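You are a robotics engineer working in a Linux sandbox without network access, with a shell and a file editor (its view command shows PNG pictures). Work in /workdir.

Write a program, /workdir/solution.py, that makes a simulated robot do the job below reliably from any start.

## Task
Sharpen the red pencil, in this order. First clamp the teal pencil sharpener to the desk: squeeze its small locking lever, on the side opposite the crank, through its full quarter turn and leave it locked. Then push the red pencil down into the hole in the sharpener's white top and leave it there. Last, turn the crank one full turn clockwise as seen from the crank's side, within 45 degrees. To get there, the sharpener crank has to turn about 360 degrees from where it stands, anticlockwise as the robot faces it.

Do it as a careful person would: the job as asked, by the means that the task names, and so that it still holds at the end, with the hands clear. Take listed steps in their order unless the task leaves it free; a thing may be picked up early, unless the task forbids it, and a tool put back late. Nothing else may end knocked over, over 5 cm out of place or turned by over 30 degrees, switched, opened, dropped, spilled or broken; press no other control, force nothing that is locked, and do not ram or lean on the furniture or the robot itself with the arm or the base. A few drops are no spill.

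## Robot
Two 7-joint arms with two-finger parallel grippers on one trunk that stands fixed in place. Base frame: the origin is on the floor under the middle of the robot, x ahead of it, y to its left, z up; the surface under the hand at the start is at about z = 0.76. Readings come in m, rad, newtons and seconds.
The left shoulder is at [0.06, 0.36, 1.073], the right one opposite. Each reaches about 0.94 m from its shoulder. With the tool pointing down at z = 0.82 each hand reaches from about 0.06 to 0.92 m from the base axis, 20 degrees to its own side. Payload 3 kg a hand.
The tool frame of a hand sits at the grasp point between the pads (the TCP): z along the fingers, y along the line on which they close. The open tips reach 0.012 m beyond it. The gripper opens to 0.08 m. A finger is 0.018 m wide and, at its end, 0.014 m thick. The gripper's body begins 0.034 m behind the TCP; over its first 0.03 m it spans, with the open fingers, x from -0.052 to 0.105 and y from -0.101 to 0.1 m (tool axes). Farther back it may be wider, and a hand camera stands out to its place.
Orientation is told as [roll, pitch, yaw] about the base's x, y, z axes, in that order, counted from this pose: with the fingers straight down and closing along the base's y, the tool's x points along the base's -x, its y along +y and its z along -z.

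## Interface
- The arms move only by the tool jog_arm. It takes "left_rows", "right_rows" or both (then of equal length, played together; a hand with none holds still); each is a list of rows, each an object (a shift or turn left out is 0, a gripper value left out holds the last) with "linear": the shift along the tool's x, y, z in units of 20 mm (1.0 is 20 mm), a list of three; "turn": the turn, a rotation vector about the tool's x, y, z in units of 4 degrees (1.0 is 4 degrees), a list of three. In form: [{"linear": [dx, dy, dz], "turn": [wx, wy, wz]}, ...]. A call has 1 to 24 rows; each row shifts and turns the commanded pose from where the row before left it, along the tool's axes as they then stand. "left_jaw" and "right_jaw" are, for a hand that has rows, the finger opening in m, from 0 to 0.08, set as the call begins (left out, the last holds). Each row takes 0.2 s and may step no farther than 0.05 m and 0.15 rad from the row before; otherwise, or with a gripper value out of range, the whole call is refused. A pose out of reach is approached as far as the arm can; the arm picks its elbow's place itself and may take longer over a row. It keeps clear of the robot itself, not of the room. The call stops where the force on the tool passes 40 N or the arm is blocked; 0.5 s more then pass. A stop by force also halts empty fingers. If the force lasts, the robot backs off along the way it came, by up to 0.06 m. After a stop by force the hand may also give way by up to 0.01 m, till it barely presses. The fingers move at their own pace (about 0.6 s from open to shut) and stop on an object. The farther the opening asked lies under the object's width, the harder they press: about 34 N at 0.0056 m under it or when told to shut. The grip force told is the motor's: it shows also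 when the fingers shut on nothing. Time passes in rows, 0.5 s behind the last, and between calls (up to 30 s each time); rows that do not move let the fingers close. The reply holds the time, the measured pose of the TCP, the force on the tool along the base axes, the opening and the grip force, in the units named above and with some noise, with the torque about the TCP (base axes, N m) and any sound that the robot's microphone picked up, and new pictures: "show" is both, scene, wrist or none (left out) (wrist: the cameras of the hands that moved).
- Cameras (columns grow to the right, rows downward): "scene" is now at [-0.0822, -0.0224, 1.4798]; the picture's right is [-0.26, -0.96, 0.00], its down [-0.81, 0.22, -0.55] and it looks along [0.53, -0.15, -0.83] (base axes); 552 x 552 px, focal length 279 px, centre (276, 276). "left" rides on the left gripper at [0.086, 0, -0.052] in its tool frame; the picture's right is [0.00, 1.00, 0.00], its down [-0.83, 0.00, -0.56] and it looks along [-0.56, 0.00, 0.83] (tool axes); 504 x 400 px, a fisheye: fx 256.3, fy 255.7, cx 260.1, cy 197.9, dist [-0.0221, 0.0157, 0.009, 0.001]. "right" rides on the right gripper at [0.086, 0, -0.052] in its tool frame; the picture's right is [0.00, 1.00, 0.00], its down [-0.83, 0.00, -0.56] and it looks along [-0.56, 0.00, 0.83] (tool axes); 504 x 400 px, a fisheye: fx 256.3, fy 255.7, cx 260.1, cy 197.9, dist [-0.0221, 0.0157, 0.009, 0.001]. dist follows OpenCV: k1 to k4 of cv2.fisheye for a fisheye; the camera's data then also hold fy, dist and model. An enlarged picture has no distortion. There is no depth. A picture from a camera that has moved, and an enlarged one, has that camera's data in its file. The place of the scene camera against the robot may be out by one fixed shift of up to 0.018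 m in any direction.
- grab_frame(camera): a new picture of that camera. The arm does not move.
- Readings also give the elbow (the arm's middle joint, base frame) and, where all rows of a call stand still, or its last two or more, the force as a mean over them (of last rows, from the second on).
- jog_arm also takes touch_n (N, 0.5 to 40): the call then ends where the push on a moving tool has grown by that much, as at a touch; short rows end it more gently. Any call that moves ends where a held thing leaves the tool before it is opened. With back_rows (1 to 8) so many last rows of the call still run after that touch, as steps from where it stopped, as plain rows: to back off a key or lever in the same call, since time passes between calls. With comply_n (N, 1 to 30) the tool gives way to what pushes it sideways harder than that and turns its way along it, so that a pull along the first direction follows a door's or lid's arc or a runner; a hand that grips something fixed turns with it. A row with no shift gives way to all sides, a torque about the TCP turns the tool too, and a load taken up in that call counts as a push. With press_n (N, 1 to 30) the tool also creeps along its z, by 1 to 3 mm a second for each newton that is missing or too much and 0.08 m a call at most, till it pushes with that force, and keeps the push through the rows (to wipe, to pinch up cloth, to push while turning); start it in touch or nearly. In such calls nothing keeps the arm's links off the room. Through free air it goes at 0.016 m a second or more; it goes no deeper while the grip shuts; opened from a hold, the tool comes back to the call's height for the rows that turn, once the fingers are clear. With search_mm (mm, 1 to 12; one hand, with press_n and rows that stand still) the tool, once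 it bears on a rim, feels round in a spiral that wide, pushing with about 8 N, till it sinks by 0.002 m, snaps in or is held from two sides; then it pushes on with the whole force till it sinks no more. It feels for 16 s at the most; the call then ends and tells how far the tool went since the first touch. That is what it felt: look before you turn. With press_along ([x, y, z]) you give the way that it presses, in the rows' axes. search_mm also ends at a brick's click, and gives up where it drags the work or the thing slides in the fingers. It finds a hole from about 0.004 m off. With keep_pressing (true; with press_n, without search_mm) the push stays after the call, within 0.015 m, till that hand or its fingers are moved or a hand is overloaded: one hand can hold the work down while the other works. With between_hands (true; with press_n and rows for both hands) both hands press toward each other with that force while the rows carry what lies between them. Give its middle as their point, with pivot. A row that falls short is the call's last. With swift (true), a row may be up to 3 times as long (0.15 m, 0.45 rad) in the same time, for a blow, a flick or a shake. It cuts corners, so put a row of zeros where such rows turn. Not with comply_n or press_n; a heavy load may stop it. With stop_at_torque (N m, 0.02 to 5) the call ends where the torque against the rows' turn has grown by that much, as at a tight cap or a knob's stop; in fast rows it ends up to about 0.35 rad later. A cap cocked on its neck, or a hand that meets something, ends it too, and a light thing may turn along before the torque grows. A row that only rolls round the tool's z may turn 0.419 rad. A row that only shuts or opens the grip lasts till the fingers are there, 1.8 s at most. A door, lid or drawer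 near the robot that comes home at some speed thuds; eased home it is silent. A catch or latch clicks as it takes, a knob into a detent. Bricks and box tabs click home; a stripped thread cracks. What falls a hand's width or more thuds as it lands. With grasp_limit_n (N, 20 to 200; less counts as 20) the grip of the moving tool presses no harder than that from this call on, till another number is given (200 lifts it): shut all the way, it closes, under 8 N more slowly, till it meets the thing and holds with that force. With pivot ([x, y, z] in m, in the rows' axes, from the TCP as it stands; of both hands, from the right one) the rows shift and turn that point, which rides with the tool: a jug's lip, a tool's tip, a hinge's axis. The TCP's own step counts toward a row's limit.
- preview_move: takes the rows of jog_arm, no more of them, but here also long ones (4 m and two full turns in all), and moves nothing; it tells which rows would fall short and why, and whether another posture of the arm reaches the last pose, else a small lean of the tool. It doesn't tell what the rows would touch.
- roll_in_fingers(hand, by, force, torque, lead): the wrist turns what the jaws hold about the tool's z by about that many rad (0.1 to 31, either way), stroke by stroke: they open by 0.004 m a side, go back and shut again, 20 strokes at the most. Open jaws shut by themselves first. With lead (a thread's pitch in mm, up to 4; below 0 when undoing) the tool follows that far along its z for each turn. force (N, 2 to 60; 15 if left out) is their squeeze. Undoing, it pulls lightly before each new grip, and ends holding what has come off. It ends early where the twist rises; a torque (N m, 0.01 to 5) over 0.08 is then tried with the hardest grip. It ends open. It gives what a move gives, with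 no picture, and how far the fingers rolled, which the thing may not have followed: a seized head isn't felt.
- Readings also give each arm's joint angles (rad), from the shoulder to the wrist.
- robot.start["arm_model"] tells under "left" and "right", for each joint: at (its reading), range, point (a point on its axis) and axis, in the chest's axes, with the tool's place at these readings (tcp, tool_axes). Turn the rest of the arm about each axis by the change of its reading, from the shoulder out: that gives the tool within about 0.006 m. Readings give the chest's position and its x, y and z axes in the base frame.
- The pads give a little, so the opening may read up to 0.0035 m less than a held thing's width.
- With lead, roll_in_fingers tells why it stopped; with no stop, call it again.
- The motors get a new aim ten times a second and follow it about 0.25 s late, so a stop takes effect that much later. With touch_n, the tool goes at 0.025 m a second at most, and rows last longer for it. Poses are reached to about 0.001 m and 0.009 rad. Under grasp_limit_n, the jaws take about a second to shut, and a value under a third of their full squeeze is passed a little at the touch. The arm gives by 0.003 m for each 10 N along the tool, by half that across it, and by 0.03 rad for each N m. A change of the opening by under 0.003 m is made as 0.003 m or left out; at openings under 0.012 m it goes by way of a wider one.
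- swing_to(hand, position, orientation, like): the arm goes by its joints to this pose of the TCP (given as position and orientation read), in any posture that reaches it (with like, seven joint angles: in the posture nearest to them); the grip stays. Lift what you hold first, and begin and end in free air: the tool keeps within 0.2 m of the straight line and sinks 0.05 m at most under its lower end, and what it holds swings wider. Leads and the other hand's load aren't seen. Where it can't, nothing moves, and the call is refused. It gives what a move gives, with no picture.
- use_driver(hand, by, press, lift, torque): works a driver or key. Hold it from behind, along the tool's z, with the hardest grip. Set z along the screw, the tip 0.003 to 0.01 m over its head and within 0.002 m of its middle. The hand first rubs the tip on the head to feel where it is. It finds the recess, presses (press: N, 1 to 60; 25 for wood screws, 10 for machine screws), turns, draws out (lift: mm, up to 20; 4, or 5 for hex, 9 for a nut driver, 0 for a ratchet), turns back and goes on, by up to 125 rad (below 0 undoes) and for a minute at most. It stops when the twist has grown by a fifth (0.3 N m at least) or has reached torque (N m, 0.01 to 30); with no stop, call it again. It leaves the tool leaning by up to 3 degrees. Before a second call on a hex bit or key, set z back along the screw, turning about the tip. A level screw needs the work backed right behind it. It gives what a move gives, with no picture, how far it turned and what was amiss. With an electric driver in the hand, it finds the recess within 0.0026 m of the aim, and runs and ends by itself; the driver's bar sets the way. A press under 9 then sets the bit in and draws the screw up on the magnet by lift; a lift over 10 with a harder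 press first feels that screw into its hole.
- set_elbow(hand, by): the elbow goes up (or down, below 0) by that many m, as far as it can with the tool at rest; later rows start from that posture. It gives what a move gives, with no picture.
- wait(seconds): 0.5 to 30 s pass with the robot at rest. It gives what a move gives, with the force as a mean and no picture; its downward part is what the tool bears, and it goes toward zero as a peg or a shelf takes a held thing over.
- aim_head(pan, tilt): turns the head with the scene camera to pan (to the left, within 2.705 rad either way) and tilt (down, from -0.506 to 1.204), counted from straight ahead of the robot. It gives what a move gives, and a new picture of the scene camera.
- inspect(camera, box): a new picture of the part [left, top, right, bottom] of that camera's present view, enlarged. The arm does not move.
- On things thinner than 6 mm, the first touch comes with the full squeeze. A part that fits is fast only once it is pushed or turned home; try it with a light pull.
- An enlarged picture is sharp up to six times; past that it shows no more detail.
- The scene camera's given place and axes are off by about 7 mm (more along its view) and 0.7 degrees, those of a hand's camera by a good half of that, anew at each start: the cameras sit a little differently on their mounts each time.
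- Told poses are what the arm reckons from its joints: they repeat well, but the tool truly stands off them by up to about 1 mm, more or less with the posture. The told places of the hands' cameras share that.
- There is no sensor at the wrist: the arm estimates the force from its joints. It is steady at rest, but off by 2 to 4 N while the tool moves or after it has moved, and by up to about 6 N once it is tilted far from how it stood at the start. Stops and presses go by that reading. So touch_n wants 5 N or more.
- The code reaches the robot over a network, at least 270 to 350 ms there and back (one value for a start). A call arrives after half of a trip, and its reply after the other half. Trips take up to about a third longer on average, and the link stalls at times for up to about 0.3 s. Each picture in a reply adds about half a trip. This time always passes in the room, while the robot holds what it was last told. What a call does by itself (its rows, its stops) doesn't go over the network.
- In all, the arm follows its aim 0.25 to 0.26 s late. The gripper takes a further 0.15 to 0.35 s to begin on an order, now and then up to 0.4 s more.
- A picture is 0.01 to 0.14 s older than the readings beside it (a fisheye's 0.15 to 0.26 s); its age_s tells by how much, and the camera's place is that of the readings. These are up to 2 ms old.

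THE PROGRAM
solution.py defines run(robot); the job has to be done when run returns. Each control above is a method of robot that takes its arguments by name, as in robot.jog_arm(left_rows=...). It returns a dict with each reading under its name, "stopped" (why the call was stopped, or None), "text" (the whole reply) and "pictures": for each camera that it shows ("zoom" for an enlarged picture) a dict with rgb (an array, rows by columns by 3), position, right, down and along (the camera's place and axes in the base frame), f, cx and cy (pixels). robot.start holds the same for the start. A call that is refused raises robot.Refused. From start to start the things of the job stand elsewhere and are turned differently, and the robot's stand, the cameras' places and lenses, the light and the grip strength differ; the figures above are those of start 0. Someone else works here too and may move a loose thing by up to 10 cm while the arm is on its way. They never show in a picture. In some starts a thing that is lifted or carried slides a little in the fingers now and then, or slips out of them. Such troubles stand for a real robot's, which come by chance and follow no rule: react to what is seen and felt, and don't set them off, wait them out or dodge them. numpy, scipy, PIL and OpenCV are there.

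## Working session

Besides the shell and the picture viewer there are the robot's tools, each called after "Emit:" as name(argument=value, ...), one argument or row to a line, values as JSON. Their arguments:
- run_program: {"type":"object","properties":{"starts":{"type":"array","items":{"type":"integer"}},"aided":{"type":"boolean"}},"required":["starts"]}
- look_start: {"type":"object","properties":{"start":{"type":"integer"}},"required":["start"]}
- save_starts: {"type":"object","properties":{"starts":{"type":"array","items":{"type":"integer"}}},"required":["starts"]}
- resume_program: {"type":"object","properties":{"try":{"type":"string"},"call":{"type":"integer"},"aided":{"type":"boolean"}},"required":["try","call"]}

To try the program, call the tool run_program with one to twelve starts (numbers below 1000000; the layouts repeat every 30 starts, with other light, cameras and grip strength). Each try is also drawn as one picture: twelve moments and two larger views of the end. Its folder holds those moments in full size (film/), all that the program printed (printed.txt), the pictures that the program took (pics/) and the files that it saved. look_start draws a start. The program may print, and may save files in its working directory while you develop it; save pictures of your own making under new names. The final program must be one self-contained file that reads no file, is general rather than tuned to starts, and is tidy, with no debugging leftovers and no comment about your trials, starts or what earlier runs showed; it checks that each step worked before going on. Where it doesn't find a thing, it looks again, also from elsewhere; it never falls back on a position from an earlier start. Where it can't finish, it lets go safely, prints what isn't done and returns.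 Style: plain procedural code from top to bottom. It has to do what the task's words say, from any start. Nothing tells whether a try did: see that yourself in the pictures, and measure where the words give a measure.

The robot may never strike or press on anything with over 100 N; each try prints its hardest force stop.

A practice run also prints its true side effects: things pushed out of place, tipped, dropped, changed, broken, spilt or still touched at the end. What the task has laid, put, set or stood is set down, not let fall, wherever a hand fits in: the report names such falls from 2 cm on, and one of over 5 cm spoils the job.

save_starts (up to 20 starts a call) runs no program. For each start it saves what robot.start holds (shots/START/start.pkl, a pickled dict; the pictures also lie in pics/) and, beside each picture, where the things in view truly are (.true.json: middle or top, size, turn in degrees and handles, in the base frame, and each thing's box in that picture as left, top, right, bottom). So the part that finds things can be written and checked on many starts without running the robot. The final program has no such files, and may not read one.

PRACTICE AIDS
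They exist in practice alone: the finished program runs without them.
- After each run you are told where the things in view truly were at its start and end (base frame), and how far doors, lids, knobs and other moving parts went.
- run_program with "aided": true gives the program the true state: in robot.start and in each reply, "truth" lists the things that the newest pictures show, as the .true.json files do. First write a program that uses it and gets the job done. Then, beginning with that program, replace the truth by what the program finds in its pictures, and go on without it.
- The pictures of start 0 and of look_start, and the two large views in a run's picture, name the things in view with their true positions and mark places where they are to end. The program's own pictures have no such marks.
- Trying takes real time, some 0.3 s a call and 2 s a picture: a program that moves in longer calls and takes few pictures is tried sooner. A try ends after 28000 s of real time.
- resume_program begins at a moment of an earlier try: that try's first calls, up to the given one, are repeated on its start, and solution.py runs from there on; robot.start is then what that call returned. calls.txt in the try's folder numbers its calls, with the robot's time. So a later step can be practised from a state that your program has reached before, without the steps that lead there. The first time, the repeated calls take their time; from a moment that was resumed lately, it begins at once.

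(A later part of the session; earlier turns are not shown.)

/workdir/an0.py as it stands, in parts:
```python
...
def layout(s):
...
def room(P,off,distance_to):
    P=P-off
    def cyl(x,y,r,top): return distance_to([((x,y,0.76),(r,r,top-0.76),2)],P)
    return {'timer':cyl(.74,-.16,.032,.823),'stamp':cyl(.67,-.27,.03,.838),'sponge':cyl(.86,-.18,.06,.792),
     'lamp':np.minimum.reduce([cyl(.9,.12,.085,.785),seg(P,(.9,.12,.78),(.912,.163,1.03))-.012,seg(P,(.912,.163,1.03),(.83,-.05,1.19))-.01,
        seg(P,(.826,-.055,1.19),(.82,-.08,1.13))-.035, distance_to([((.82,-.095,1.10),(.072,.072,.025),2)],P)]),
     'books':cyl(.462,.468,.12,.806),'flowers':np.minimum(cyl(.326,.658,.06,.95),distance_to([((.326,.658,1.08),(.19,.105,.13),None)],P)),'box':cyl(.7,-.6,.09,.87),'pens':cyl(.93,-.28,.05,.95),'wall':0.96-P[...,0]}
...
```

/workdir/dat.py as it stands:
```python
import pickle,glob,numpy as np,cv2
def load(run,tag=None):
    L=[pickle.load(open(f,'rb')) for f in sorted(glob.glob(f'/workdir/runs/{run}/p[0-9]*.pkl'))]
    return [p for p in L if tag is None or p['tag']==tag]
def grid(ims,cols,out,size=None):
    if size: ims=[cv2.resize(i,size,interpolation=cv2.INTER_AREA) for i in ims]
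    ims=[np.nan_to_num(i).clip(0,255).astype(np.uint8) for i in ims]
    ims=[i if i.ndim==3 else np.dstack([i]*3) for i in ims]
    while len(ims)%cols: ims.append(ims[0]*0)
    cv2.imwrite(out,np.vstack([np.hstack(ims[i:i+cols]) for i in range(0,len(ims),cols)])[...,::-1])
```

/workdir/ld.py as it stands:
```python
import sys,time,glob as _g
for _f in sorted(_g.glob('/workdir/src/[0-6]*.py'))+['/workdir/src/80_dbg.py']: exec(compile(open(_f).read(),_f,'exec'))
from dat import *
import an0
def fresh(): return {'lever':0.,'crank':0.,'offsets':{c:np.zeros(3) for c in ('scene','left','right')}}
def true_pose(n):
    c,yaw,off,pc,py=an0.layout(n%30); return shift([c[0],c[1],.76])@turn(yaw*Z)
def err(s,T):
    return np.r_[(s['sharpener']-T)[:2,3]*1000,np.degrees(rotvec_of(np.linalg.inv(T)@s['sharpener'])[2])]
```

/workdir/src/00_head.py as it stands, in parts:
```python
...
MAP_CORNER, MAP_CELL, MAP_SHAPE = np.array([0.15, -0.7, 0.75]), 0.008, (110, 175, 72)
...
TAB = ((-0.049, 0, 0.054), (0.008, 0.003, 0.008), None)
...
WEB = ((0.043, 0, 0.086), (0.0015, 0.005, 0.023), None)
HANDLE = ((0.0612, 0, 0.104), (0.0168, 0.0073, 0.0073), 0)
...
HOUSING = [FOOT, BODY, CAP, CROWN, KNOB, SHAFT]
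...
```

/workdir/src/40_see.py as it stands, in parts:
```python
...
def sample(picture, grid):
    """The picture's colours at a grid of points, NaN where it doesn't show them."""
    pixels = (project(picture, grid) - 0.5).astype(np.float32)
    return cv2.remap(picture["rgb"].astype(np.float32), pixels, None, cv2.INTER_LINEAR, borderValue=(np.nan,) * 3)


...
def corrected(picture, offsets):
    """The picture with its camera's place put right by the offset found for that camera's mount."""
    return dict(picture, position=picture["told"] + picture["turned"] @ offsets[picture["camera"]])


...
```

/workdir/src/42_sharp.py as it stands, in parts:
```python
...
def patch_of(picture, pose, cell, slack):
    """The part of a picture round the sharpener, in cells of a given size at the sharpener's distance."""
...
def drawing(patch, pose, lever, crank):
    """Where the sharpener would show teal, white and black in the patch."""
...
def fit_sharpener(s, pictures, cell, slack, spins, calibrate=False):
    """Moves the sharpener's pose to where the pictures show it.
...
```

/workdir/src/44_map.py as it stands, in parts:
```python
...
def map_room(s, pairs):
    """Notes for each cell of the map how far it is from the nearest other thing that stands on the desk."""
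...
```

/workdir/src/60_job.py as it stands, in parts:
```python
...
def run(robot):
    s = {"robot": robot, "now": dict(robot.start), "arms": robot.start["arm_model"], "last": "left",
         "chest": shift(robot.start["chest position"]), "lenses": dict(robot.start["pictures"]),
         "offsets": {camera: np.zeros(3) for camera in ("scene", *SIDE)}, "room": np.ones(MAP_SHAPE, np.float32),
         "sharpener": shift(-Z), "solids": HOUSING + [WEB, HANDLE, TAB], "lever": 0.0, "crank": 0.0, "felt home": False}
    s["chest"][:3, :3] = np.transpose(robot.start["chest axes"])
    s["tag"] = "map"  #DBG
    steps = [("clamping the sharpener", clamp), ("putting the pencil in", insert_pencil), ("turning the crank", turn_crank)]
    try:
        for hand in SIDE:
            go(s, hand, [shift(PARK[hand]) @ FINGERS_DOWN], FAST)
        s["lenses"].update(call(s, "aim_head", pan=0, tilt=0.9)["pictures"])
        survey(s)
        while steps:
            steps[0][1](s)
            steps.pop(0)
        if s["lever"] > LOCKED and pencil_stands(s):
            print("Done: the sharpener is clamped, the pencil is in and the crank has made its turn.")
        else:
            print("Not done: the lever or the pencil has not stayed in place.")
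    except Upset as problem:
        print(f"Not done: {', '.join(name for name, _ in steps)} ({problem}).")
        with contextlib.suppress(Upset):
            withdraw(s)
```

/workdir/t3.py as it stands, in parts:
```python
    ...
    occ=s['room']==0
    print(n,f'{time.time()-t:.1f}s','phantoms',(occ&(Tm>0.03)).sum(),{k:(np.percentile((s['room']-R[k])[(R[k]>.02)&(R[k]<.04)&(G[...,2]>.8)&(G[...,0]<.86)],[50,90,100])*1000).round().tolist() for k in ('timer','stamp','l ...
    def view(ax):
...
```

```bash
cd /workdir && cut -c1-230 runs/017_start2/printed.txt | grep -v ' park '
```

```text
54 spot [633.58  94.37] [0.83 0.74 0.81 0.   0.81 0.84]
89 swing right [ 0.39 -0.84 -0.46  2.6  -0.34  1.34  0.14] [-0.14 -0.75 -0.04  2.62 -0.03  1.27 -0.16]
91 measured [637.54  89.26] err [ 0.54  0.26 -0.18] lever 0.6125 crank -0.3037 q [0.8  0.83 0.83 0.82 0.83 0.81] [0.0, 0.0] [ 3.71  0.56  2.36 -1.65 -4.53 -0.84]
91 places [-0.02]
91 lever 1.328 right 0.6455 z[-0.71  0.   -0.71] yaw-97
111 arrived left [ 0.61  0.53 -0.46  1.91  1.21  1.13 -2.27] [-0.15 -0.85 -0.33]
111 stayed 0.634239 [-2.1  -1.07  3.36]
117 cap 0.0572 30.7 (np.float32(0.5580342), array([-0., -0.,  0.]))
120 push 0.8287 shp0.2 desk0.2 arm0.4 z[ 0.53  0.   -0.85] yaw83 [ 0.55  0.56  0.04  1.93  1.02  0.47 -1.75]
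127 arrived right [ 0.35  0.58  0.26  1.95  0.87  0.39 -1.68] [0.31 0.11 0.32]
134 pushed [-4.7, -0.6, 7.9] [-0.02  0.15  3.26] [84.9, -0.0, ([0.641, 0.09, 0.82], 174.0, 0)]
136 stopped right stopped in row 3 (right hand): the force on the tool passed its limit at 42 N (the readings are from after the stop); the commanded pose is now the measured one [-1.7, 0.1, 3.0]
136 pressed [-1.7, 0.1, 3.0] [ 1.38 -1.05  0.26] [90.0, -0.1, ([0.641, 0.09, 0.82], 174.0, 0)]
168 swing left [ 0.64 -0.83 -0.4   2.61 -0.3   1.32  0.43] [ 0.2  -0.75 -0.03  2.62 -0.02  1.28  0.18]
184 swing right [ 0.31 -0.82 -0.4   2.61 -0.29  1.33  0.11] [-0.14 -0.75 -0.03  2.62 -0.02  1.27 -0.16]
186 measured [641.11  90.51] err [0.11 0.51 0.43] lever 86.85 crank 0.3431 q [0.8  0.84 0.84 0.86 0.85 0.8 ] [90.0, -0.1] [ 3.63  0.69  2.28 -1.98 -4.76 -0.94]
186 guess scene 47.2587 [ 338.5  -180.75]
197 close right 0 91.390396 [-2.27  0.1  -0.44] [(136.0, np.float64(135.5)), 91.39039611816406]
201 pick left -0.04 0.01771  | 0 
201 pick right -0.04 0.6859 lim0.7 | 0.07256 
201 pick left 0.04 0.0177  | 0.0559 
201 pick right 0.04 0.6868 lim0.7 | 0.01942 
213 arrived left [ 0.91  0.52  0.16  1.89 -0.12  0.74 -2.42] [-0.45  0.87 -0.1 ]
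213 hover [-0.23  0.5   0.03] [(132.0, np.float64(131.5)), 44.452388763427734]
218 down [-0.35  0.1  -0.1 ]
222 picked 0.0065
224 insert 0  z[-0.97  0.25 -0.  ] yaw70
236 arrived left [ 0.16  0.64 -0.11  1.66  1.43  1.81  0.81] [ 0.81  0.63 -0.1 ]
236 over hole scene 0.8338608 [-1.37  4.96 -0.8 ] 96 135
236 held scene [ 0.37  0.78 -2.38  0.64  0.  ] model [ 0.16  0.22 -0.13  0.33  0.  ]
248 over hole right 0.8125965 [-0.63  0.68 -0.85] 78 82
248 held right [-21.92 -60.09  -0.64   0.37   0.  ] model [ 0.16  1.22 -0.13  0.33  0.  ]
257 over hole right 0.84779817 [-0.6  -0.37 -0.85] 42 41.5
257 held right None model [ 0.16  1.22 -0.13  0.33  0.  ]
268 stopped left stopped in row 8 (left hand): the held thing left the tool; the commanded pose is now the measured one [-0.1, -0.3, 0.8]
Setback: the left arm was stopped on its way: stopped in row 8 (left hand): the held thing left the tool; the commanded pose is now the measured one
275 over hole scene 0.8337779 [-1.4   5.05 -0.81] 61 60.5
283 over hole left 0.8395074 [0.98 0.65 1.44] 64.5 64
290 over hole left 0.84266394 [ 0.66 -0.47  0.94] 33.5 106.5
290 guess scene 29.542894 [ 401.5  -170.25]
295 close right 0 104.19873 [-2.88  0.33 -0.4 ] [(137.0, np.float64(136.5)), -104.19873046875]
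299 pick left -0.04 0.01099  | 0 
299 pick right -0.04 0.161 lim0.2 | 0.07727 
299 pick left 0.04 0.01098  | 0.05842 
299 pick right 0.04 0.1612 lim0.2 | 0.02423 
309 arrived left [ 0.76  0.51  0.21  1.91 -0.16  0.73 -1.41] [ 0.09 -0.11  0.4 ]
309 hover [-0.71 -0.13 -0.03] [(131.5, np.float64(131.0)), -74.91393280029297]
314 down [-0.07  0.2  -0.3 ]
318 picked 0.0065
    320.5 heard: thud
320 stopped left stopped in row 10 (left hand): the held thing left the tool; the commanded pose is now the measured one [-1.2, -0.2, 0.5]
Setback: the left arm was stopped on its way: stopped in row 10 (left hand): the held thing left the tool; the commanded pose is now the measured one
328 over hole scene 0.8322929 [-1.39  5.08 -0.8 ] 61 60.5
335 over hole left 0.83901846 [0.75 0.95 1.26] 65 64.5
342 over hole left 0.8336055 [ 0.43 -0.63  0.97] 30.5 105
342 guess scene 28.833725 [ 389.5  -158.25]
348 close right 0 99.884476 [-2.51 -0.17 -0.68] [(136.5, np.float64(136.0)), -99.88447570800781]
353 pick left -0.04 0.0188  | 0 
353 pick right -0.04 0.1903 lim0.2 | 0.0765 
353 pick left 0.04 0.04932  | 0.06279 
353 pick right 0.04 0.1904 lim0.2 | 0.02392 
363 arrived left [ 0.71  0.47  0.26  1.98 -0.18  0.71 -1.33] [ 0.3   0.23 -0.6 ]
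363 hover [-0.62 -0.36 -0.46] [(132.0, np.float64(131.5)), -62.33503723144531]
367 down [0.52 0.77 0.3 ]
372 picked 0.0065
374 insert 0  z[-0.97  0.25 -0.  ] yaw70
385 arrived left [-0.    0.64  0.1   1.66  1.34  1.73  0.83] [ 0.01 -0.37 -0.7 ]
385 over hole scene 0.8339285 [-1.37  4.96 -0.79] 95.5 135
385 held scene [ 0.51  1.31 -2.02  0.09  0.  ] model [0.19 0.41 1.24 0.39 0.  ]
397 over hole right 0.8270295 [-0.6   1.05 -0.85] 72 71.5
397 held right [-21.97 -60.14  11.55   0.25   0.  ] model [0.19 0.41 1.24 0.39 0.  ]
406 over hole right 0.8491963 [-0.75  0.2  -0.55] 40.5 40
406 held right None model [0.19 0.41 1.24 0.39 0.  ]
    417.9 heard: thud
418 stopped left stopped in row 12 (left hand): the held thing left the tool; the commanded pose is now the measured one [-1.0, -0.4, -0.3]
Setback: the left arm was stopped on its way: stopped in row 12 (left hand): the held thing left the tool; the commanded pose is now the measured one
428 over hole scene 0.83283114 [-1.41  5.04 -0.82] 61.5 61
436 over hole left 0.83928394 [0.93 0.7  1.38] 65.5 65
436 stands [ 10.33 -38.42  38.75] 0.065 [([0.366, -0.202, 0.763], -165.0, 60)]
443 over hole left 0.8355545 [ 0.49 -0.58  0.96] 31 102.5
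443 guess scene 34.916924 [ 379.   -195.75]
448 close right 0 91.39723 [-2.36 -0.08 -0.26] [(137.0, np.float64(136.5)), -91.39723205566406]
453 pick left -0.04 0.01415  | 0 
453 pick right -0.04 0.2717 lim0.3 | 0.07813 
453 pick left 0.04 0.01409  | 0.0609 
453 pick right 0.04 0.2721 lim0.3 | 0.02527 
463 arrived left [ 0.68  0.59  0.36  1.81 -0.29  0.79 -1.7 ] [0.26 0.73 0.2 ]
463 hover [-0.55  0.07  0.15] [(131.5, np.float64(131.0)), -61.656944274902344]
467 down [ 0.54 -0.83 -0.2 ]
471 picked 0.0065
474 insert 0  z[-0.97  0.25 -0.  ] yaw70
484 arrived left [-0.09  0.65  0.2   1.67  1.3   1.69  0.84] [-0.19 -0.77  0.3 ]
484 over hole scene 0.8335672 [-1.37  4.97 -0.79] 95.5 135
484 held scene [ 0.3   0.74 -1.95  0.54  0.  ] model [-0.06 -0.26  2.3   0.01  0.  ]
497 over hole right 0.80968845 [-0.56  0.76 -0.76] 45.5 45
497 held right None model [-0.06  0.74  2.3   0.01  0.  ]
508 over hole right 0.8548966 [-0.55 -0.16 -0.65] 43.5 43
508 held right None model [-0.06  0.74  2.3   0.01  0.  ]
522 arrived left [ 0.72  0.55  0.38  1.88 -0.28  0.76 -2.32] [-0.45 -0.13  0.2 ]
527 stopped left stopped in row 13 (left hand): the force on the tool changed by as much as was asked; the commanded pose now lies on the row's line, as far along as the tool got [1.2, 0.1, 1.2]
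Setback: the pencil in the fingers is not to be seen
540 over hole scene 0.8321042 [-1.4   5.06 -0.81] 61.5 61
547 over hole left 0.83785087 [1.05 0.96 1.64] 65 64.5
554 over hole left 0.83736306 [ 0.7  -0.37  0.86] 26 72
554 guess scene 47.044167 [ 337.   -182.25]
560 close right 0 74.47323 [-2.14 -0.13 -0.39] [(136.0, np.float64(135.5)), 74.47322845458984]
564 pick left -0.04 0.02329  | 0 
564 pick right -0.04 0.722 lim0.7 | 0.07792 
564 pick left 0.04 0.02323  | 0.06158 
564 pick right 0.04 0.7229 lim0.7 | 0.02496 
576 arrived left [ 0.79  0.54  0.3   1.88 -0.23  0.75 -2.35] [ 0.86  0.57 -0.2 ]
576 hover [-0.34  0.26  0.15] [(132.5, np.float64(132.0)), 45.83366394042969]
581 down [ 0.11 -0.36  0.4 ]
585 picked 0.0065
588 insert 0  z[-0.97  0.25 -0.  ] yaw70
    591.3 heard: thud
591 stopped left stopped in row 13 (left hand): the held thing left the tool; the commanded pose is now the measured one [0.3, -1.2, 0.6]
Setback: the left arm was stopped on its way: stopped in row 13 (left hand): the held thing left the tool; the commanded pose is now the measured one
599 over hole scene 0.83190745 [-1.4   5.09 -0.81] 61 60.5
606 over hole left 0.84056675 [0.88 0.74 1.34] 62.5 62
613 over hole left 0.83549297 [ 0.67 -0.61  1.11] 24.5 73
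613 guess scene 28.144423 [ 398.5  -156.75]
619 close right 0 95.77027 [-1.43  0.58 -0.4 ] [(136.5, np.float64(136.0)), -95.77027130126953]
623 pick left -0.04 0.01435  | 0 
623 pick right -0.04 0.5425 lim0.5 | 0.07728 
623 pick left 0.04 0.3472 lim0.3 | 0.05791 
623 pick right 0.04 0.1758 lim0.2 | 0.02395 
633 arrived left [ 0.56  0.49  0.4   1.98 -0.29  0.72 -1.12] [ 0.26 -0.16 -0.5 ]
633 hover [ 0.02 -0.06  0.02] [(131.5, np.float64(131.0)), -94.88179016113281]
638 down [0.1  0.68 0.2 ]
642 picked 0.0065
644 insert 0  z[-0.97  0.25 -0.  ] yaw70
655 arrived left [-0.17  0.66  0.3   1.67  1.25  1.66  0.85] [ 0.41  0.63 -0.7 ]
655 over hole scene 0.83398587 [-1.37  4.95 -0.8 ] 103 134
655 held scene [  0.32   1.65  -1.01  15.33 -13.  ] model [  4.53  13.09   0.31   0.1  -13.  ]
667 over hole right 0.81475013 [-0.5   0.73 -0.69] 78.5 81.5
667 held right [-16.65 -47.13   0.63   0.33 -13.  ] model [  5.53  13.09   0.31   0.1  -13.  ]
676 over hole right 0.8507292 [-0.51 -0.13 -0.59] 41.5 41
676 held right None model [  5.53  13.09   0.31   0.1  -13.  ]
691 arrived left [ 0.65  0.57  0.45  1.87 -0.34  0.78 -2.29] [-0.45 -0.63 -0.3 ]
696 stopped left stopped in row 13 (left hand): the force on the tool changed by as much as was asked; the commanded pose now lies on the row's line, as far along as the tool got [-1.2, 0.3, 0.3]
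Setback: the pencil in the fingers is not to be seen
708 over hole scene 0.83209074 [-1.38  5.   -0.8 ] 61.5 61
716 over hole left 0.84284717 [0.92 1.14 1.52] 65 64.5
723 over hole left 0.8369206 [ 0.43 -0.48  0.82] 25.5 72
Not done: putting the pencil in, turning the crank (the pencil would not go in).
```

```bash
cd /workdir && for n in 4 29; do cut -c1-230 runs/017_start$n/printed.txt | grep -v ' park \| stroke '; echo; done
```

```text
58 spot [603.09 150.72] [0.75 0.8  0.77 0.   0.78 0.76]
94 swing right [ 0.55 -0.92 -0.57  2.59 -0.45  1.4   0.25] [-0.12 -0.75 -0.06  2.61 -0.04  1.27 -0.15]
96 measured [599.94 149.83] err [-0.06 -0.17 -0.29] lever 0.8616 crank -1.899 q [0.81 0.81 0.81 0.75 0.72 0.72] [0.0, 0.0] [-0.27  1.8  -0.27  2.44 -0.02  1.91]
96 places [-0.51]
96 lever 0.9886 left 0.4213 z[-0.5   0.   -0.87] yaw90
116 arrived right [ 0.46  0.61  0.26  1.74  0.53  0.53 -1.33] [0.61 1.37 0.24]
116 stayed 0.694011 [-0.75  1.39  1.98]
123 cap 0.0573 40.9 (np.float32(0.52126795), array([-0.,  0.,  0.]))
126 push 0.3985 arm0.3 z[ 0.51  0.16 -0.84] yaw-106 [ 0.17  0.41  0.02  2.17  1.09  0.56 -2.7 ]
133 arrived left [ 0.47  0.43 -0.3   2.15  1.22  0.66 -2.76] [-0.73 -0.03  0.47]
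140 pushed [3.9, 3.2, 6.9] [2.7  0.76 3.16] [85.7, 0.1, ([0.597, 0.15, 0.82], 1.0, 0)]
143 pressed [-1.2, 3.7, 21.2] [ 2.2   1.46 -1.24] [90.0, 0.1, ([0.597, 0.15, 0.82], 0.0, 0)]
192 swing right [ 0.35 -0.82 -0.43  2.6  -0.32  1.33  0.12] [-0.14 -0.75 -0.04  2.61 -0.03  1.27 -0.16]
194 measured [597.88 150.  ] err [-0.12 -0.   -0.09] lever 88.63 crank -1.83 q [0.81 0.8  0.81 0.75 0.73 0.74] [90.0, 0.1] [-0.34  2.14 -0.43  2.33 -0.4   1.53]
194 guess scene 48.21867 [410.5  180.75]
205 close left 0 66.70842 [-0.57  0.54 -0.86] [(131.5, np.float64(131.0)), 66.70841979980469]
209 pick left -0.04 265.6 miss264.1 lim1.5 | 0 
209 pick right -0.04 0.1733  | 0.002578 
209 pick left 0.04 0.05786  | 6.65e-05 
209 pick right 0.04 53.14 miss51.6 lim1.5 | 1.141 lim0.5
218 arrived left [ 0.46  0.04  0.07  2.62 -0.    0.47 -0.75] [-0.67  0.22  1.  ]
218 hover [-1.55  0.11 -0.52] [(131.5, np.float64(131.0)), 59.96986389160156]
223 down [-0.39  0.67 -0.2 ]
227 picked 0.0064
230 insert 0  z[ 0.94 -0.34 -0.  ] yaw-110
238 arrived left [ 0.17  0.53 -0.23  1.84  1.37  1.91 -2.42] [0.54 1.15 0.  ]
238 over hole scene 0.7786811 [-10.42  13.01  -7.54] 100 135.5
238 held scene [ 0.34 -0.33 -1.28  0.64  0.  ] model [0.54 0.22 0.97 0.22 0.  ]
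251 over hole right 0.5949653 [1.27 0.48 1.56] 101.5 130.5
251 held right [ 0.   -1.28 -2.78  0.49  0.  ] model [ 0.54  0.22 -0.03  0.22  0.  ]
254 over hole scene 0.7760056 [-10.42  13.02  -7.54] 100.5 136
254 held scene [ 0.19 -0.65 -1.34  0.22  0.  ] model [-0.15 -1.58 -3.09  0.05  0.  ]
261 stopped left stopped in row 13 (left hand): the force on the tool changed by as much as was asked; the commanded pose now lies on the row's line, as far along as the tool got [-1.3, 1.5, -0.5]
261 in 0.0366 [-1.3, 1.5, -0.5] [([0.599, 0.15, 0.919], -105.0, 91)]
263 in 0.0367 [-1.4, 2.9, 10.6] [([0.598, 0.149, 0.919], -74.0, 90)]
274 over hole scene 0.7478345 [-10.42  13.    -7.55] 117.5 117
274 stands [-0.1   0.44 -5.15] 0.117 [([0.595, 0.153, 0.919], -49.0, 92)]
274 crank right False 0.008625 
283 arrived right [ 0.62  0.52  0.02  1.87  0.38  0.56 -1.24] [ 0.88 -0.82  0.55]
441 measured [597.52 149.39] err [-0.48 -0.61 -0.69] lever 90.05 crank 353.8 q [0.76 0.76 0.77 0.72 0.69 0.7 ] [90.0, 354.2] [-0.48  1.61 -0.07  2.56 -0.27  2.03]
441 over hole scene 0.7539431 [-10.33  13.38  -7.37] 128 127.5
441 stands [ 0.1  -0.44 -4.74] 0.1275 [([0.602, 0.152, 0.919], -153.0, 94)]
456 over hole left 0.7812106 [0.23 0.63 0.64] 116 115.5
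456 stands [ 0.28 -0.49 -2.75] 0.1155 [([0.602, 0.152, 0.919], -153.0, 94)]
Done: the sharpener is clamped, the pencil is in and the crank has made its turn.

52 spot [647.02  38.63] [ 0.78  0.84  0.81 -0.12  0.79  0.76]
85 measured [649.09  38.37] err [0.09 0.37 0.29] lever -0.3231 crank -1.114 q [0.82 0.83 0.82 0.75 0.83 0.84] [0.0, 0.0] [-0.94  0.24 -0.68  2.95 -1.69  2.29]
85 places [5.27 4.35 4.47 4.65 4.6  3.44 4.03 5.35 5.66 4.99]
85 move left 0.7222 z[ 0.26 -0.   -0.97] yaw179
130 arrived left [ 0.87  0.45 -0.35  1.98  0.04  0.51 -2.62] [ 0.14  0.23 -0.76]
130 stayed 0.521709 [ 1.38 -0.47 -0.43]
136 cap 0.057 40 (np.float32(0.5273643), array([ 0., -0., -0.]))
140 moved [0.5, -0.5, -0.2] [-0.0, 0.0, ([0.61, 0.038, 0.82], 89.0, 0)]
165 swing left [ 0.8  -0.88 -0.52  2.6  -0.4   1.36  0.54] [ 0.21 -0.75 -0.05  2.62 -0.03  1.28  0.19]
182 swing right [ 0.6  -0.93 -0.61  2.58 -0.48  1.41  0.28] [-0.11 -0.75 -0.06  2.61 -0.05  1.27 -0.14]
184 measured [609.33  38.22] err [-0.67  0.22  0.61] lever -0.1883 crank -1.054 q [0.82 0.86 0.83 0.76 0.79 0.83] [0.0, -0.0] [-0.93  0.02 -0.44  2.94 -1.7   2.35]
184 lever 2.076 left 0.3837 z[-0.26  0.   -0.97] yaw180
199 arrived right [ 0.43  0.74  0.2   1.35  0.01  1.27 -2.54] [0.14 0.19 0.64]
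199 stayed 0.71229887 [ 2.18 -0.37 -2.01]
206 cap 0.057 40.2 (np.float32(0.6624877), array([ 0., -0., -0.]))
208 push 1.998 lim0.3 shp0.7 arm0.8 z[ 0.51 -0.16 -0.84] yaw16 [ 0.84  0.42 -0.13  2.44  0.63 -0.29  0.43]
214 arrived left [ 0.83  0.42 -0.12  2.44  0.64 -0.3   0.42] [ 0.21  0.86 -0.03]
222 pushed [-2.0, 4.6, 8.3] [0.11 2.66 3.16] [79.7, -0.0, ([0.612, 0.037, 0.82], 90.0, 0)]
225 pressed [-5.1, 7.3, 24.0] [-0.09  1.16 -2.14] [90.0, -0.0, ([0.612, 0.037, 0.82], 90.0, 0)]
273 swing right [ 0.29 -0.81 -0.39  2.6  -0.29  1.32  0.08] [-0.15 -0.75 -0.03  2.62 -0.02  1.27 -0.16]
275 measured [611.46  37.47] err [-0.54  0.47  0.37] lever 89.18 crank -1.053 q [0.82 0.87 0.85 0.76 0.8  0.86] [90.0, -0.0] [-0.91  0.21 -0.64  3.21 -1.63  2.21]
275 guess scene 22.791615 [418.   -99.75]
287 close right 0 33.93335 [-1.73 -1.03 -0.54] [(136.0, np.float64(135.5)), -33.933349609375]
292 pick left -0.04 1.333 room1.3 | 0 
292 pick right -0.04 1.503 lim0.2 room1.3 | 0.05205 
292 pick left 0.04 1.431 room1.3 | 0 
292 pick right 0.04 1.419 room1.3 | 0.01609 
292 pick left -0.025 0.5004 room0.5 | 0 
292 pick right -0.025 0.6868 lim0.2 room0.5 | 0.05482 
292 pick left 0.025 0.6523 lim0.2 room0.5 | 0 
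292 pick right 0.025 0.6054 room0.5 | 0.01888 
292 pick left -0.058 1.653 room1.6 | 0 
292 pick right -0.058 1.806 lim0.2 room1.6 | 0.05569 
292 pick left 0.058 1.701 room1.6 | 0 
292 pick right 0.058 1.719 room1.6 | 0.01302 
292 pick left -0.01 0.1809 room0.2 | 0.0247 
292 pick right -0.01 0.3858 lim0.2 room0.2 | 0.03422 
292 pick left 0.01 0.3959 lim0.2 room0.2 | 0.02473 
292 pick right 0.01 0.3085 room0.2 | 0.03462 
306 arrived left [ 0.55  0.36  0.32  2.18 -0.18  0.63 -1.25] [-0.13 -0.05  0.3 ]
306 hover [ 0.35  0.01 -0.2 ] [(137.5, np.float64(137.0)), -69.40130615234375]
311 stopped left stopped in row 4 (left hand): the force on the tool changed by as much as was asked; the commanded pose now lies on the row's line, as far along as the tool got [-0.9, -0.8, -0.7]
311 down [-0.36  0.13  6.  ]
Setback: the fingers missed the pencil
321 over hole scene 0.75883263 [  1.87 -15.86   1.03] 51 50.5
329 over hole left 0.8085837 [-0.08 -0.73 -0.34] 77 76.5
329 stands [ 16.87 -62.23  48.71] 0.0765 [([0.429, -0.038, 0.763], -128.0, 0)]
337 over hole left 0.85204166 [-0.43  0.31 -0.61] 18.5 18
337 guess scene 22.313189 [440.5  -47.25]
342 close left 0 51.540573 [-1.85 -0.37 -0.11] [(135.0, np.float64(134.5)), -51.54057312011719]
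348 pick left -0.04 0.6791 room0.7 | 0 
348 pick right -0.04 0.7641 room0.7 | 0.05224 
348 pick left 0.04 0.6791 room0.7 | 0 
348 pick right 0.04 0.7267 room0.7 | 0.01664 
348 pick left -0.025 0.9357 room0.9 | 0 
348 pick right -0.025 1.029 room0.9 | 0.05505 
348 pick left 0.025 0.9481 room0.9 | 0 
348 pick right 0.025 0.9911 room0.9 | 0.01948 
348 pick left -0.058 1.105 room1.1 | 0 
348 pick right -0.058 1.181 room1.1 | 0.05603 
348 pick left 0.058 1.105 room1.1 | 0 
348 pick right 0.058 1.144 room1.1 | 0.01352 
361 arrived left [ 0.14  0.34  0.59  2.26 -0.34  0.62  1.89] [-0.84 -0.16 -0.1 ]
361 hover [ 0.43 -0.03 -0.1 ] [(136.5, np.float64(136.0)), -114.10446166992188]
366 down [-0.19  0.25 -0.5 ]
371 picked 0.0065
374 insert 0  z[-0.35 -0.94 -0.  ] yaw-110
381 arrived left [-0.2   0.63  0.45  1.77  1.26  1.52 -2.31] [ 0.16 -0.23 -0.5 ]
381 over hole scene 0.7320835 [  1.94 -16.07   1.08] 88 131.5
381 held scene [ 0.41  2.3  -5.77  0.16  0.  ] model [-0.31  0.36 -0.53  0.22  0.  ]
393 over hole right 0.87635404 [-0.42  0.59 -0.77] 104.5 134.5
393 held right [-0.64 -0.51  1.72  0.47  0.  ] model [-0.31  0.36 -0.53  0.22  0.  ]
396 over hole scene 0.7273379 [  1.88 -16.14   1.02] 86 130
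396 held scene [ 1.06  1.89 -4.84  0.91 -1.  ] model [ 0.11 -0.72  2.42  0.15  0.  ]
398 over hole scene 0.7273391 [  2.   -16.01   1.15] 86.5 131.5
398 held scene [ 0.33  2.1  -5.66  0.54  0.  ] model [ 0.21  1.77 -5.41  0.34  0.  ]
404 in 0.04062 [-0.1, -0.2, 1.1] [([0.611, 0.036, 0.919], 64.0, 89)]
406 in 0.04072 [-0.3, 1.2, 11.7] [([0.611, 0.036, 0.919], 69.0, 89)]
417 swing left [-0.33 -0.82  0.4   2.61  0.29  1.33 -0.12] [ 0.11 -0.75  0.03  2.62  0.02  1.27  0.13]
418 over hole scene 0.70885694 [  1.81 -15.94   0.96] 114 113.5
418 stands [-0.01  0.11 -7.24] 0.1135 [([0.611, 0.035, 0.919], 84.0, 88)]
418 crank left False 0.0527 
429 arrived left [ 0.42  0.7   0.01  1.51  0.25  0.91 -2.87] [ 0.59 -0.29 -0.23]
582 swing right [ 0.26 -0.8  -0.36  2.61 -0.26  1.31  0.07] [-0.15 -0.75 -0.03  2.62 -0.02  1.27 -0.16]
584 measured [611.36  37.62] err [-0.64 -0.38 -0.69] lever 89.77 crank 351.2 q [0.79 0.84 0.77 0.73 0.77 0.83] [90.0, 348.9] [-0.96  0.09 -0.79  3.27 -1.72  2.23]
584 over hole scene 0.7202091 [  1.93 -16.14   1.08] 107 106.5
584 stands [-0.07  1.19 -7.73] 0.1065 [([0.607, 0.036, 0.919], 23.0, 87)]
Done: the sharpener is clamped, the pencil is in and the crank has made its turn.
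```

```bash
cd /workdir && cat > t8.py <<'E'
from ld import *
ims=[p['rgb'][::-1,::-1] for p in load('017_start14','stay')[:1]+load('017_start29','stay')[:2]+load('017_start4','stay')[:1]]
H=load('017_start2','hole'); print([(p['camera'],p['time'],p['rgb'].shape) for p in H[:6]])
ims+=[p['rgb'] if p['camera']=='scene' else p['rgb'][::-1,::-1] for p in H[:4]]
H=load('017_start29','hole'); ims+=[p['rgb'] if p['camera']=='scene' else p['rgb'][::-1,::-1] for p in H[3:5]+H[6:8]]
grid(ims,4,'v/a.png',(380,340))
E
python t8.py
```

```text
[('scene', 236.3, (552, 552, 3)), ('right', 242.6, (504, 504, 3)), ('right', 252.3, (504, 504, 3)), ('scene', 275.3, (552, 552, 3)), ('left', 279.5, (504, 504, 3)), ('left', 286.6, (504, 504, 3))]
```

View /workdir/v/a.png

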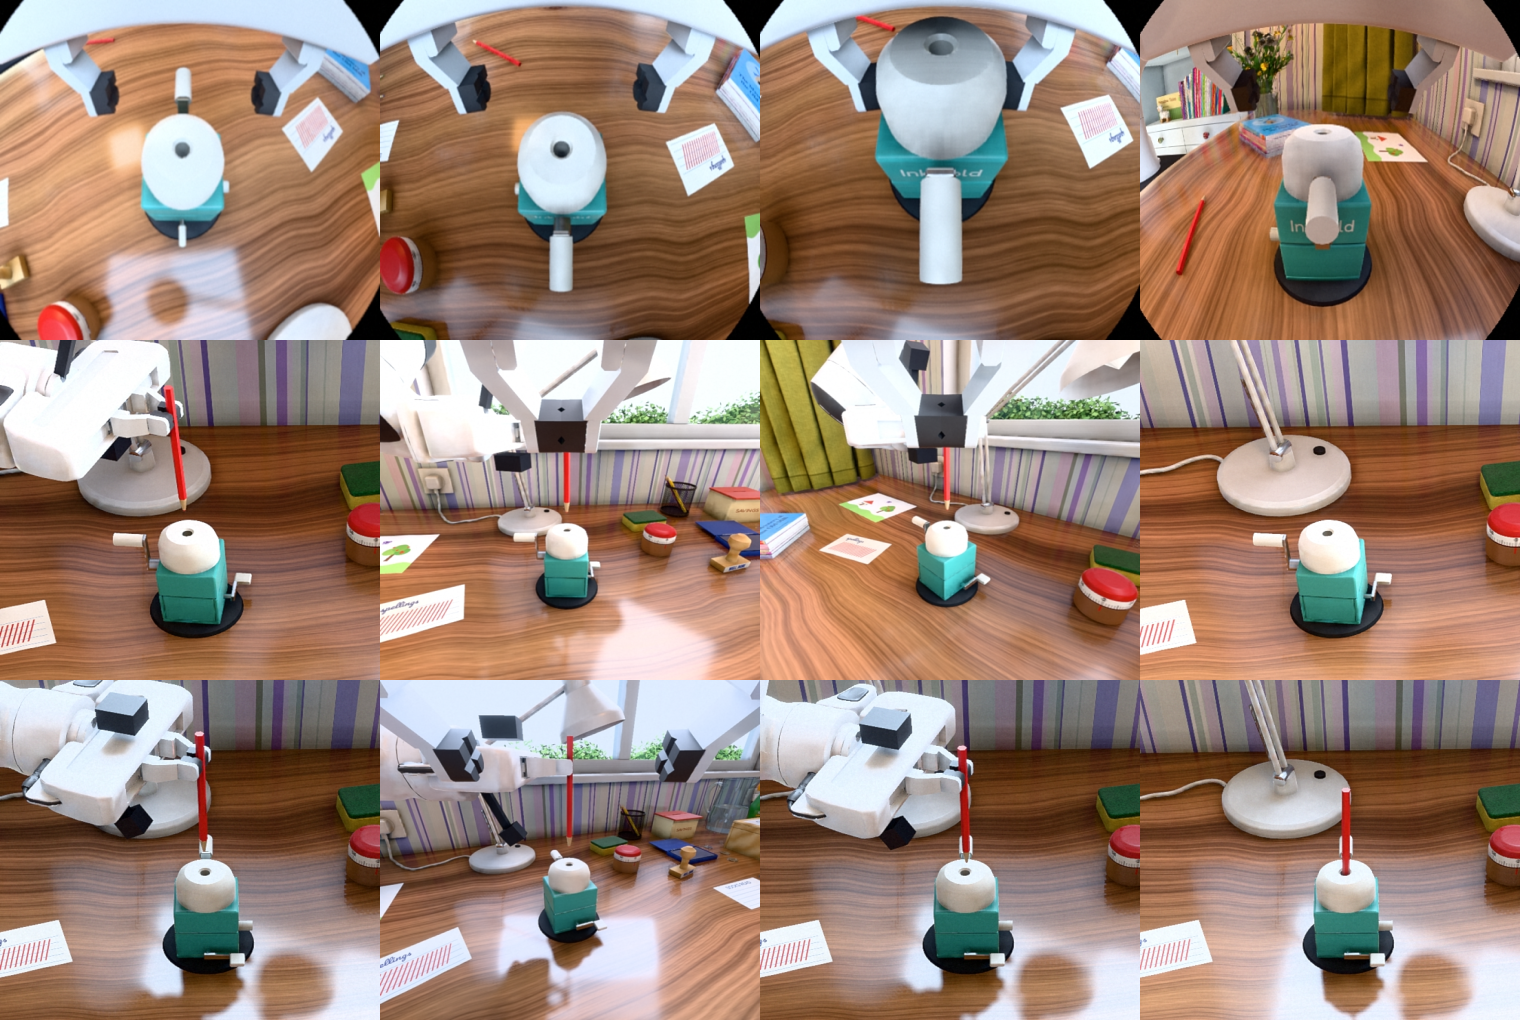

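```bash
cd /workdir && cat > t9.py <<'E'
from ld import *
ims=[]
for n,k in((14,0),(29,0),(29,1),(4,1)):
    L=load(f'017_start{n}'); s=fresh(); s['now']={'time_s':0.}; s['sharpener']=true_pose(n); P=[p for p in L if p['tag']=='sharp'][:6]
    fit_sharpener(s,P,0.0015,0.02,np.arange(-18,19,3),True); fit_sharpener(s,P,0.0008,0.005,np.arange(-3,4,1),True)
    p=[p for p in L if p['tag']=='stay'][k]
    pa=patch_of(corrected(p,s['offsets']),s['sharpener'],0.001,0.003); c=sample(pa['picture'],pa['rays']+pa['picture']['position']); d=drawing(pa,s['sharpener'],0,0); cl=pa['classes'][3:-3,3:-3]
    print(n,[(c[d[...,i]>0].mean(0).round(),cl[d[...,i]>0][:,i].mean().round(2),int(d[...,i].sum())) for i in range(3) if d[...,i].any()])
    ims+=[c,d*255,cl*127+127]
grid(ims,6,'v/a.png',(240,240))
ims=[]
G=np.stack(np.meshgrid(*[np.arange(n) for n in MAP_SHAPE],indexing='ij'),-1).astype(np.float32)*MAP_CELL+MAP_CORNER+MAP_CELL/2
for n in (29,2,4,14):
    M=load(f'017_start{n}','map'); s=fresh(); s['solids']=HOUSING+[WEB,HANDLE,TAB]; s['sharpener']=true_pose(n); t=time.time()
    map_room(s,[(M[i+a],M[i+b]) for i in range(0,18,3) for a,b in itertools.combinations((0,1,2),2)])
    off=an0.layout(n%30)[2]; R=an0.room(G,off,distance_to); Tm=np.minimum.reduce(list(R.values()))
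    occ=s['room']==0; ph=occ&(Tm>0.03)&(G[...,0]<.7)&(abs(G[...,1])<.4)
    print(n,f'{time.time()-t:.1f}s','phantoms',ph.sum(),G[ph].min(0) if ph.any() else '',G[ph].max(0) if ph.any() else '')
    def view(ax):
        a=np.zeros(occ.max(ax).shape+(3,)); a[(Tm<0).max(ax)]=(70,70,70); a[occ.max(ax)]+=(0,150,0); a[(occ&(Tm>.03)).max(ax)]=(255,0,0); return a
    top=view(2)[::-1,::-1]; side=view(1).transpose(1,0,2)[::-1]
    ims.append(cv2.resize(np.vstack([top,np.pad(side,((2,0),(32,33),(0,0)))]),None,fx=2,fy=2,interpolation=0))
grid(ims,4,'v/b.png')
a=cv2.imread('v/a.png'); b=cv2.imread('v/b.png'); cv2.imwrite('v/a.png',np.vstack([a[:,:b.shape[1]],b]))
E
python t9.py
```

```text
14 [(array([101., 183., 195.], dtype=float32), np.float32(0.76), 1391), (array([217., 227., 229.], dtype=float32), np.float32(0.35), 6076), (array([60., 73., 85.], dtype=float32), np.float32(-0.03), 848)]
29 [(array([ 69., 146., 156.], dtype=float32), np.float32(0.82), 1217), (array([202., 218., 229.], dtype=float32), np.float32(0.48), 6601), (array([26., 49., 59.], dtype=float32), np.float32(0.3), 587)]
29 [(array([ 51., 140., 149.], dtype=float32), np.float32(0.9), 1986), (array([172., 188., 199.], dtype=float32), np.float32(0.31), 8371), (array([29., 48., 59.], dtype=float32), np.float32(0.37), 520)]
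4 [(array([51., 91., 80.], dtype=float32), np.float32(0.63), 6677), (array([127., 105.,  86.], dtype=float32), np.float32(0.06), 4868), (array([45., 34., 31.], dtype=float32), np.float32(0.63), 1940)]
29 4.1s phantoms 112 [ 0.49 -0.4   0.79] [0.7  0.24 0.81]
2 4.2s phantoms 40 [ 0.51 -0.4   0.79] [ 0.7  -0.28  0.79]
4 4.1s phantoms 0  
14 4.0s phantoms 11 [ 0.28 -0.4   0.79] [ 0.7  -0.33  0.79]
```

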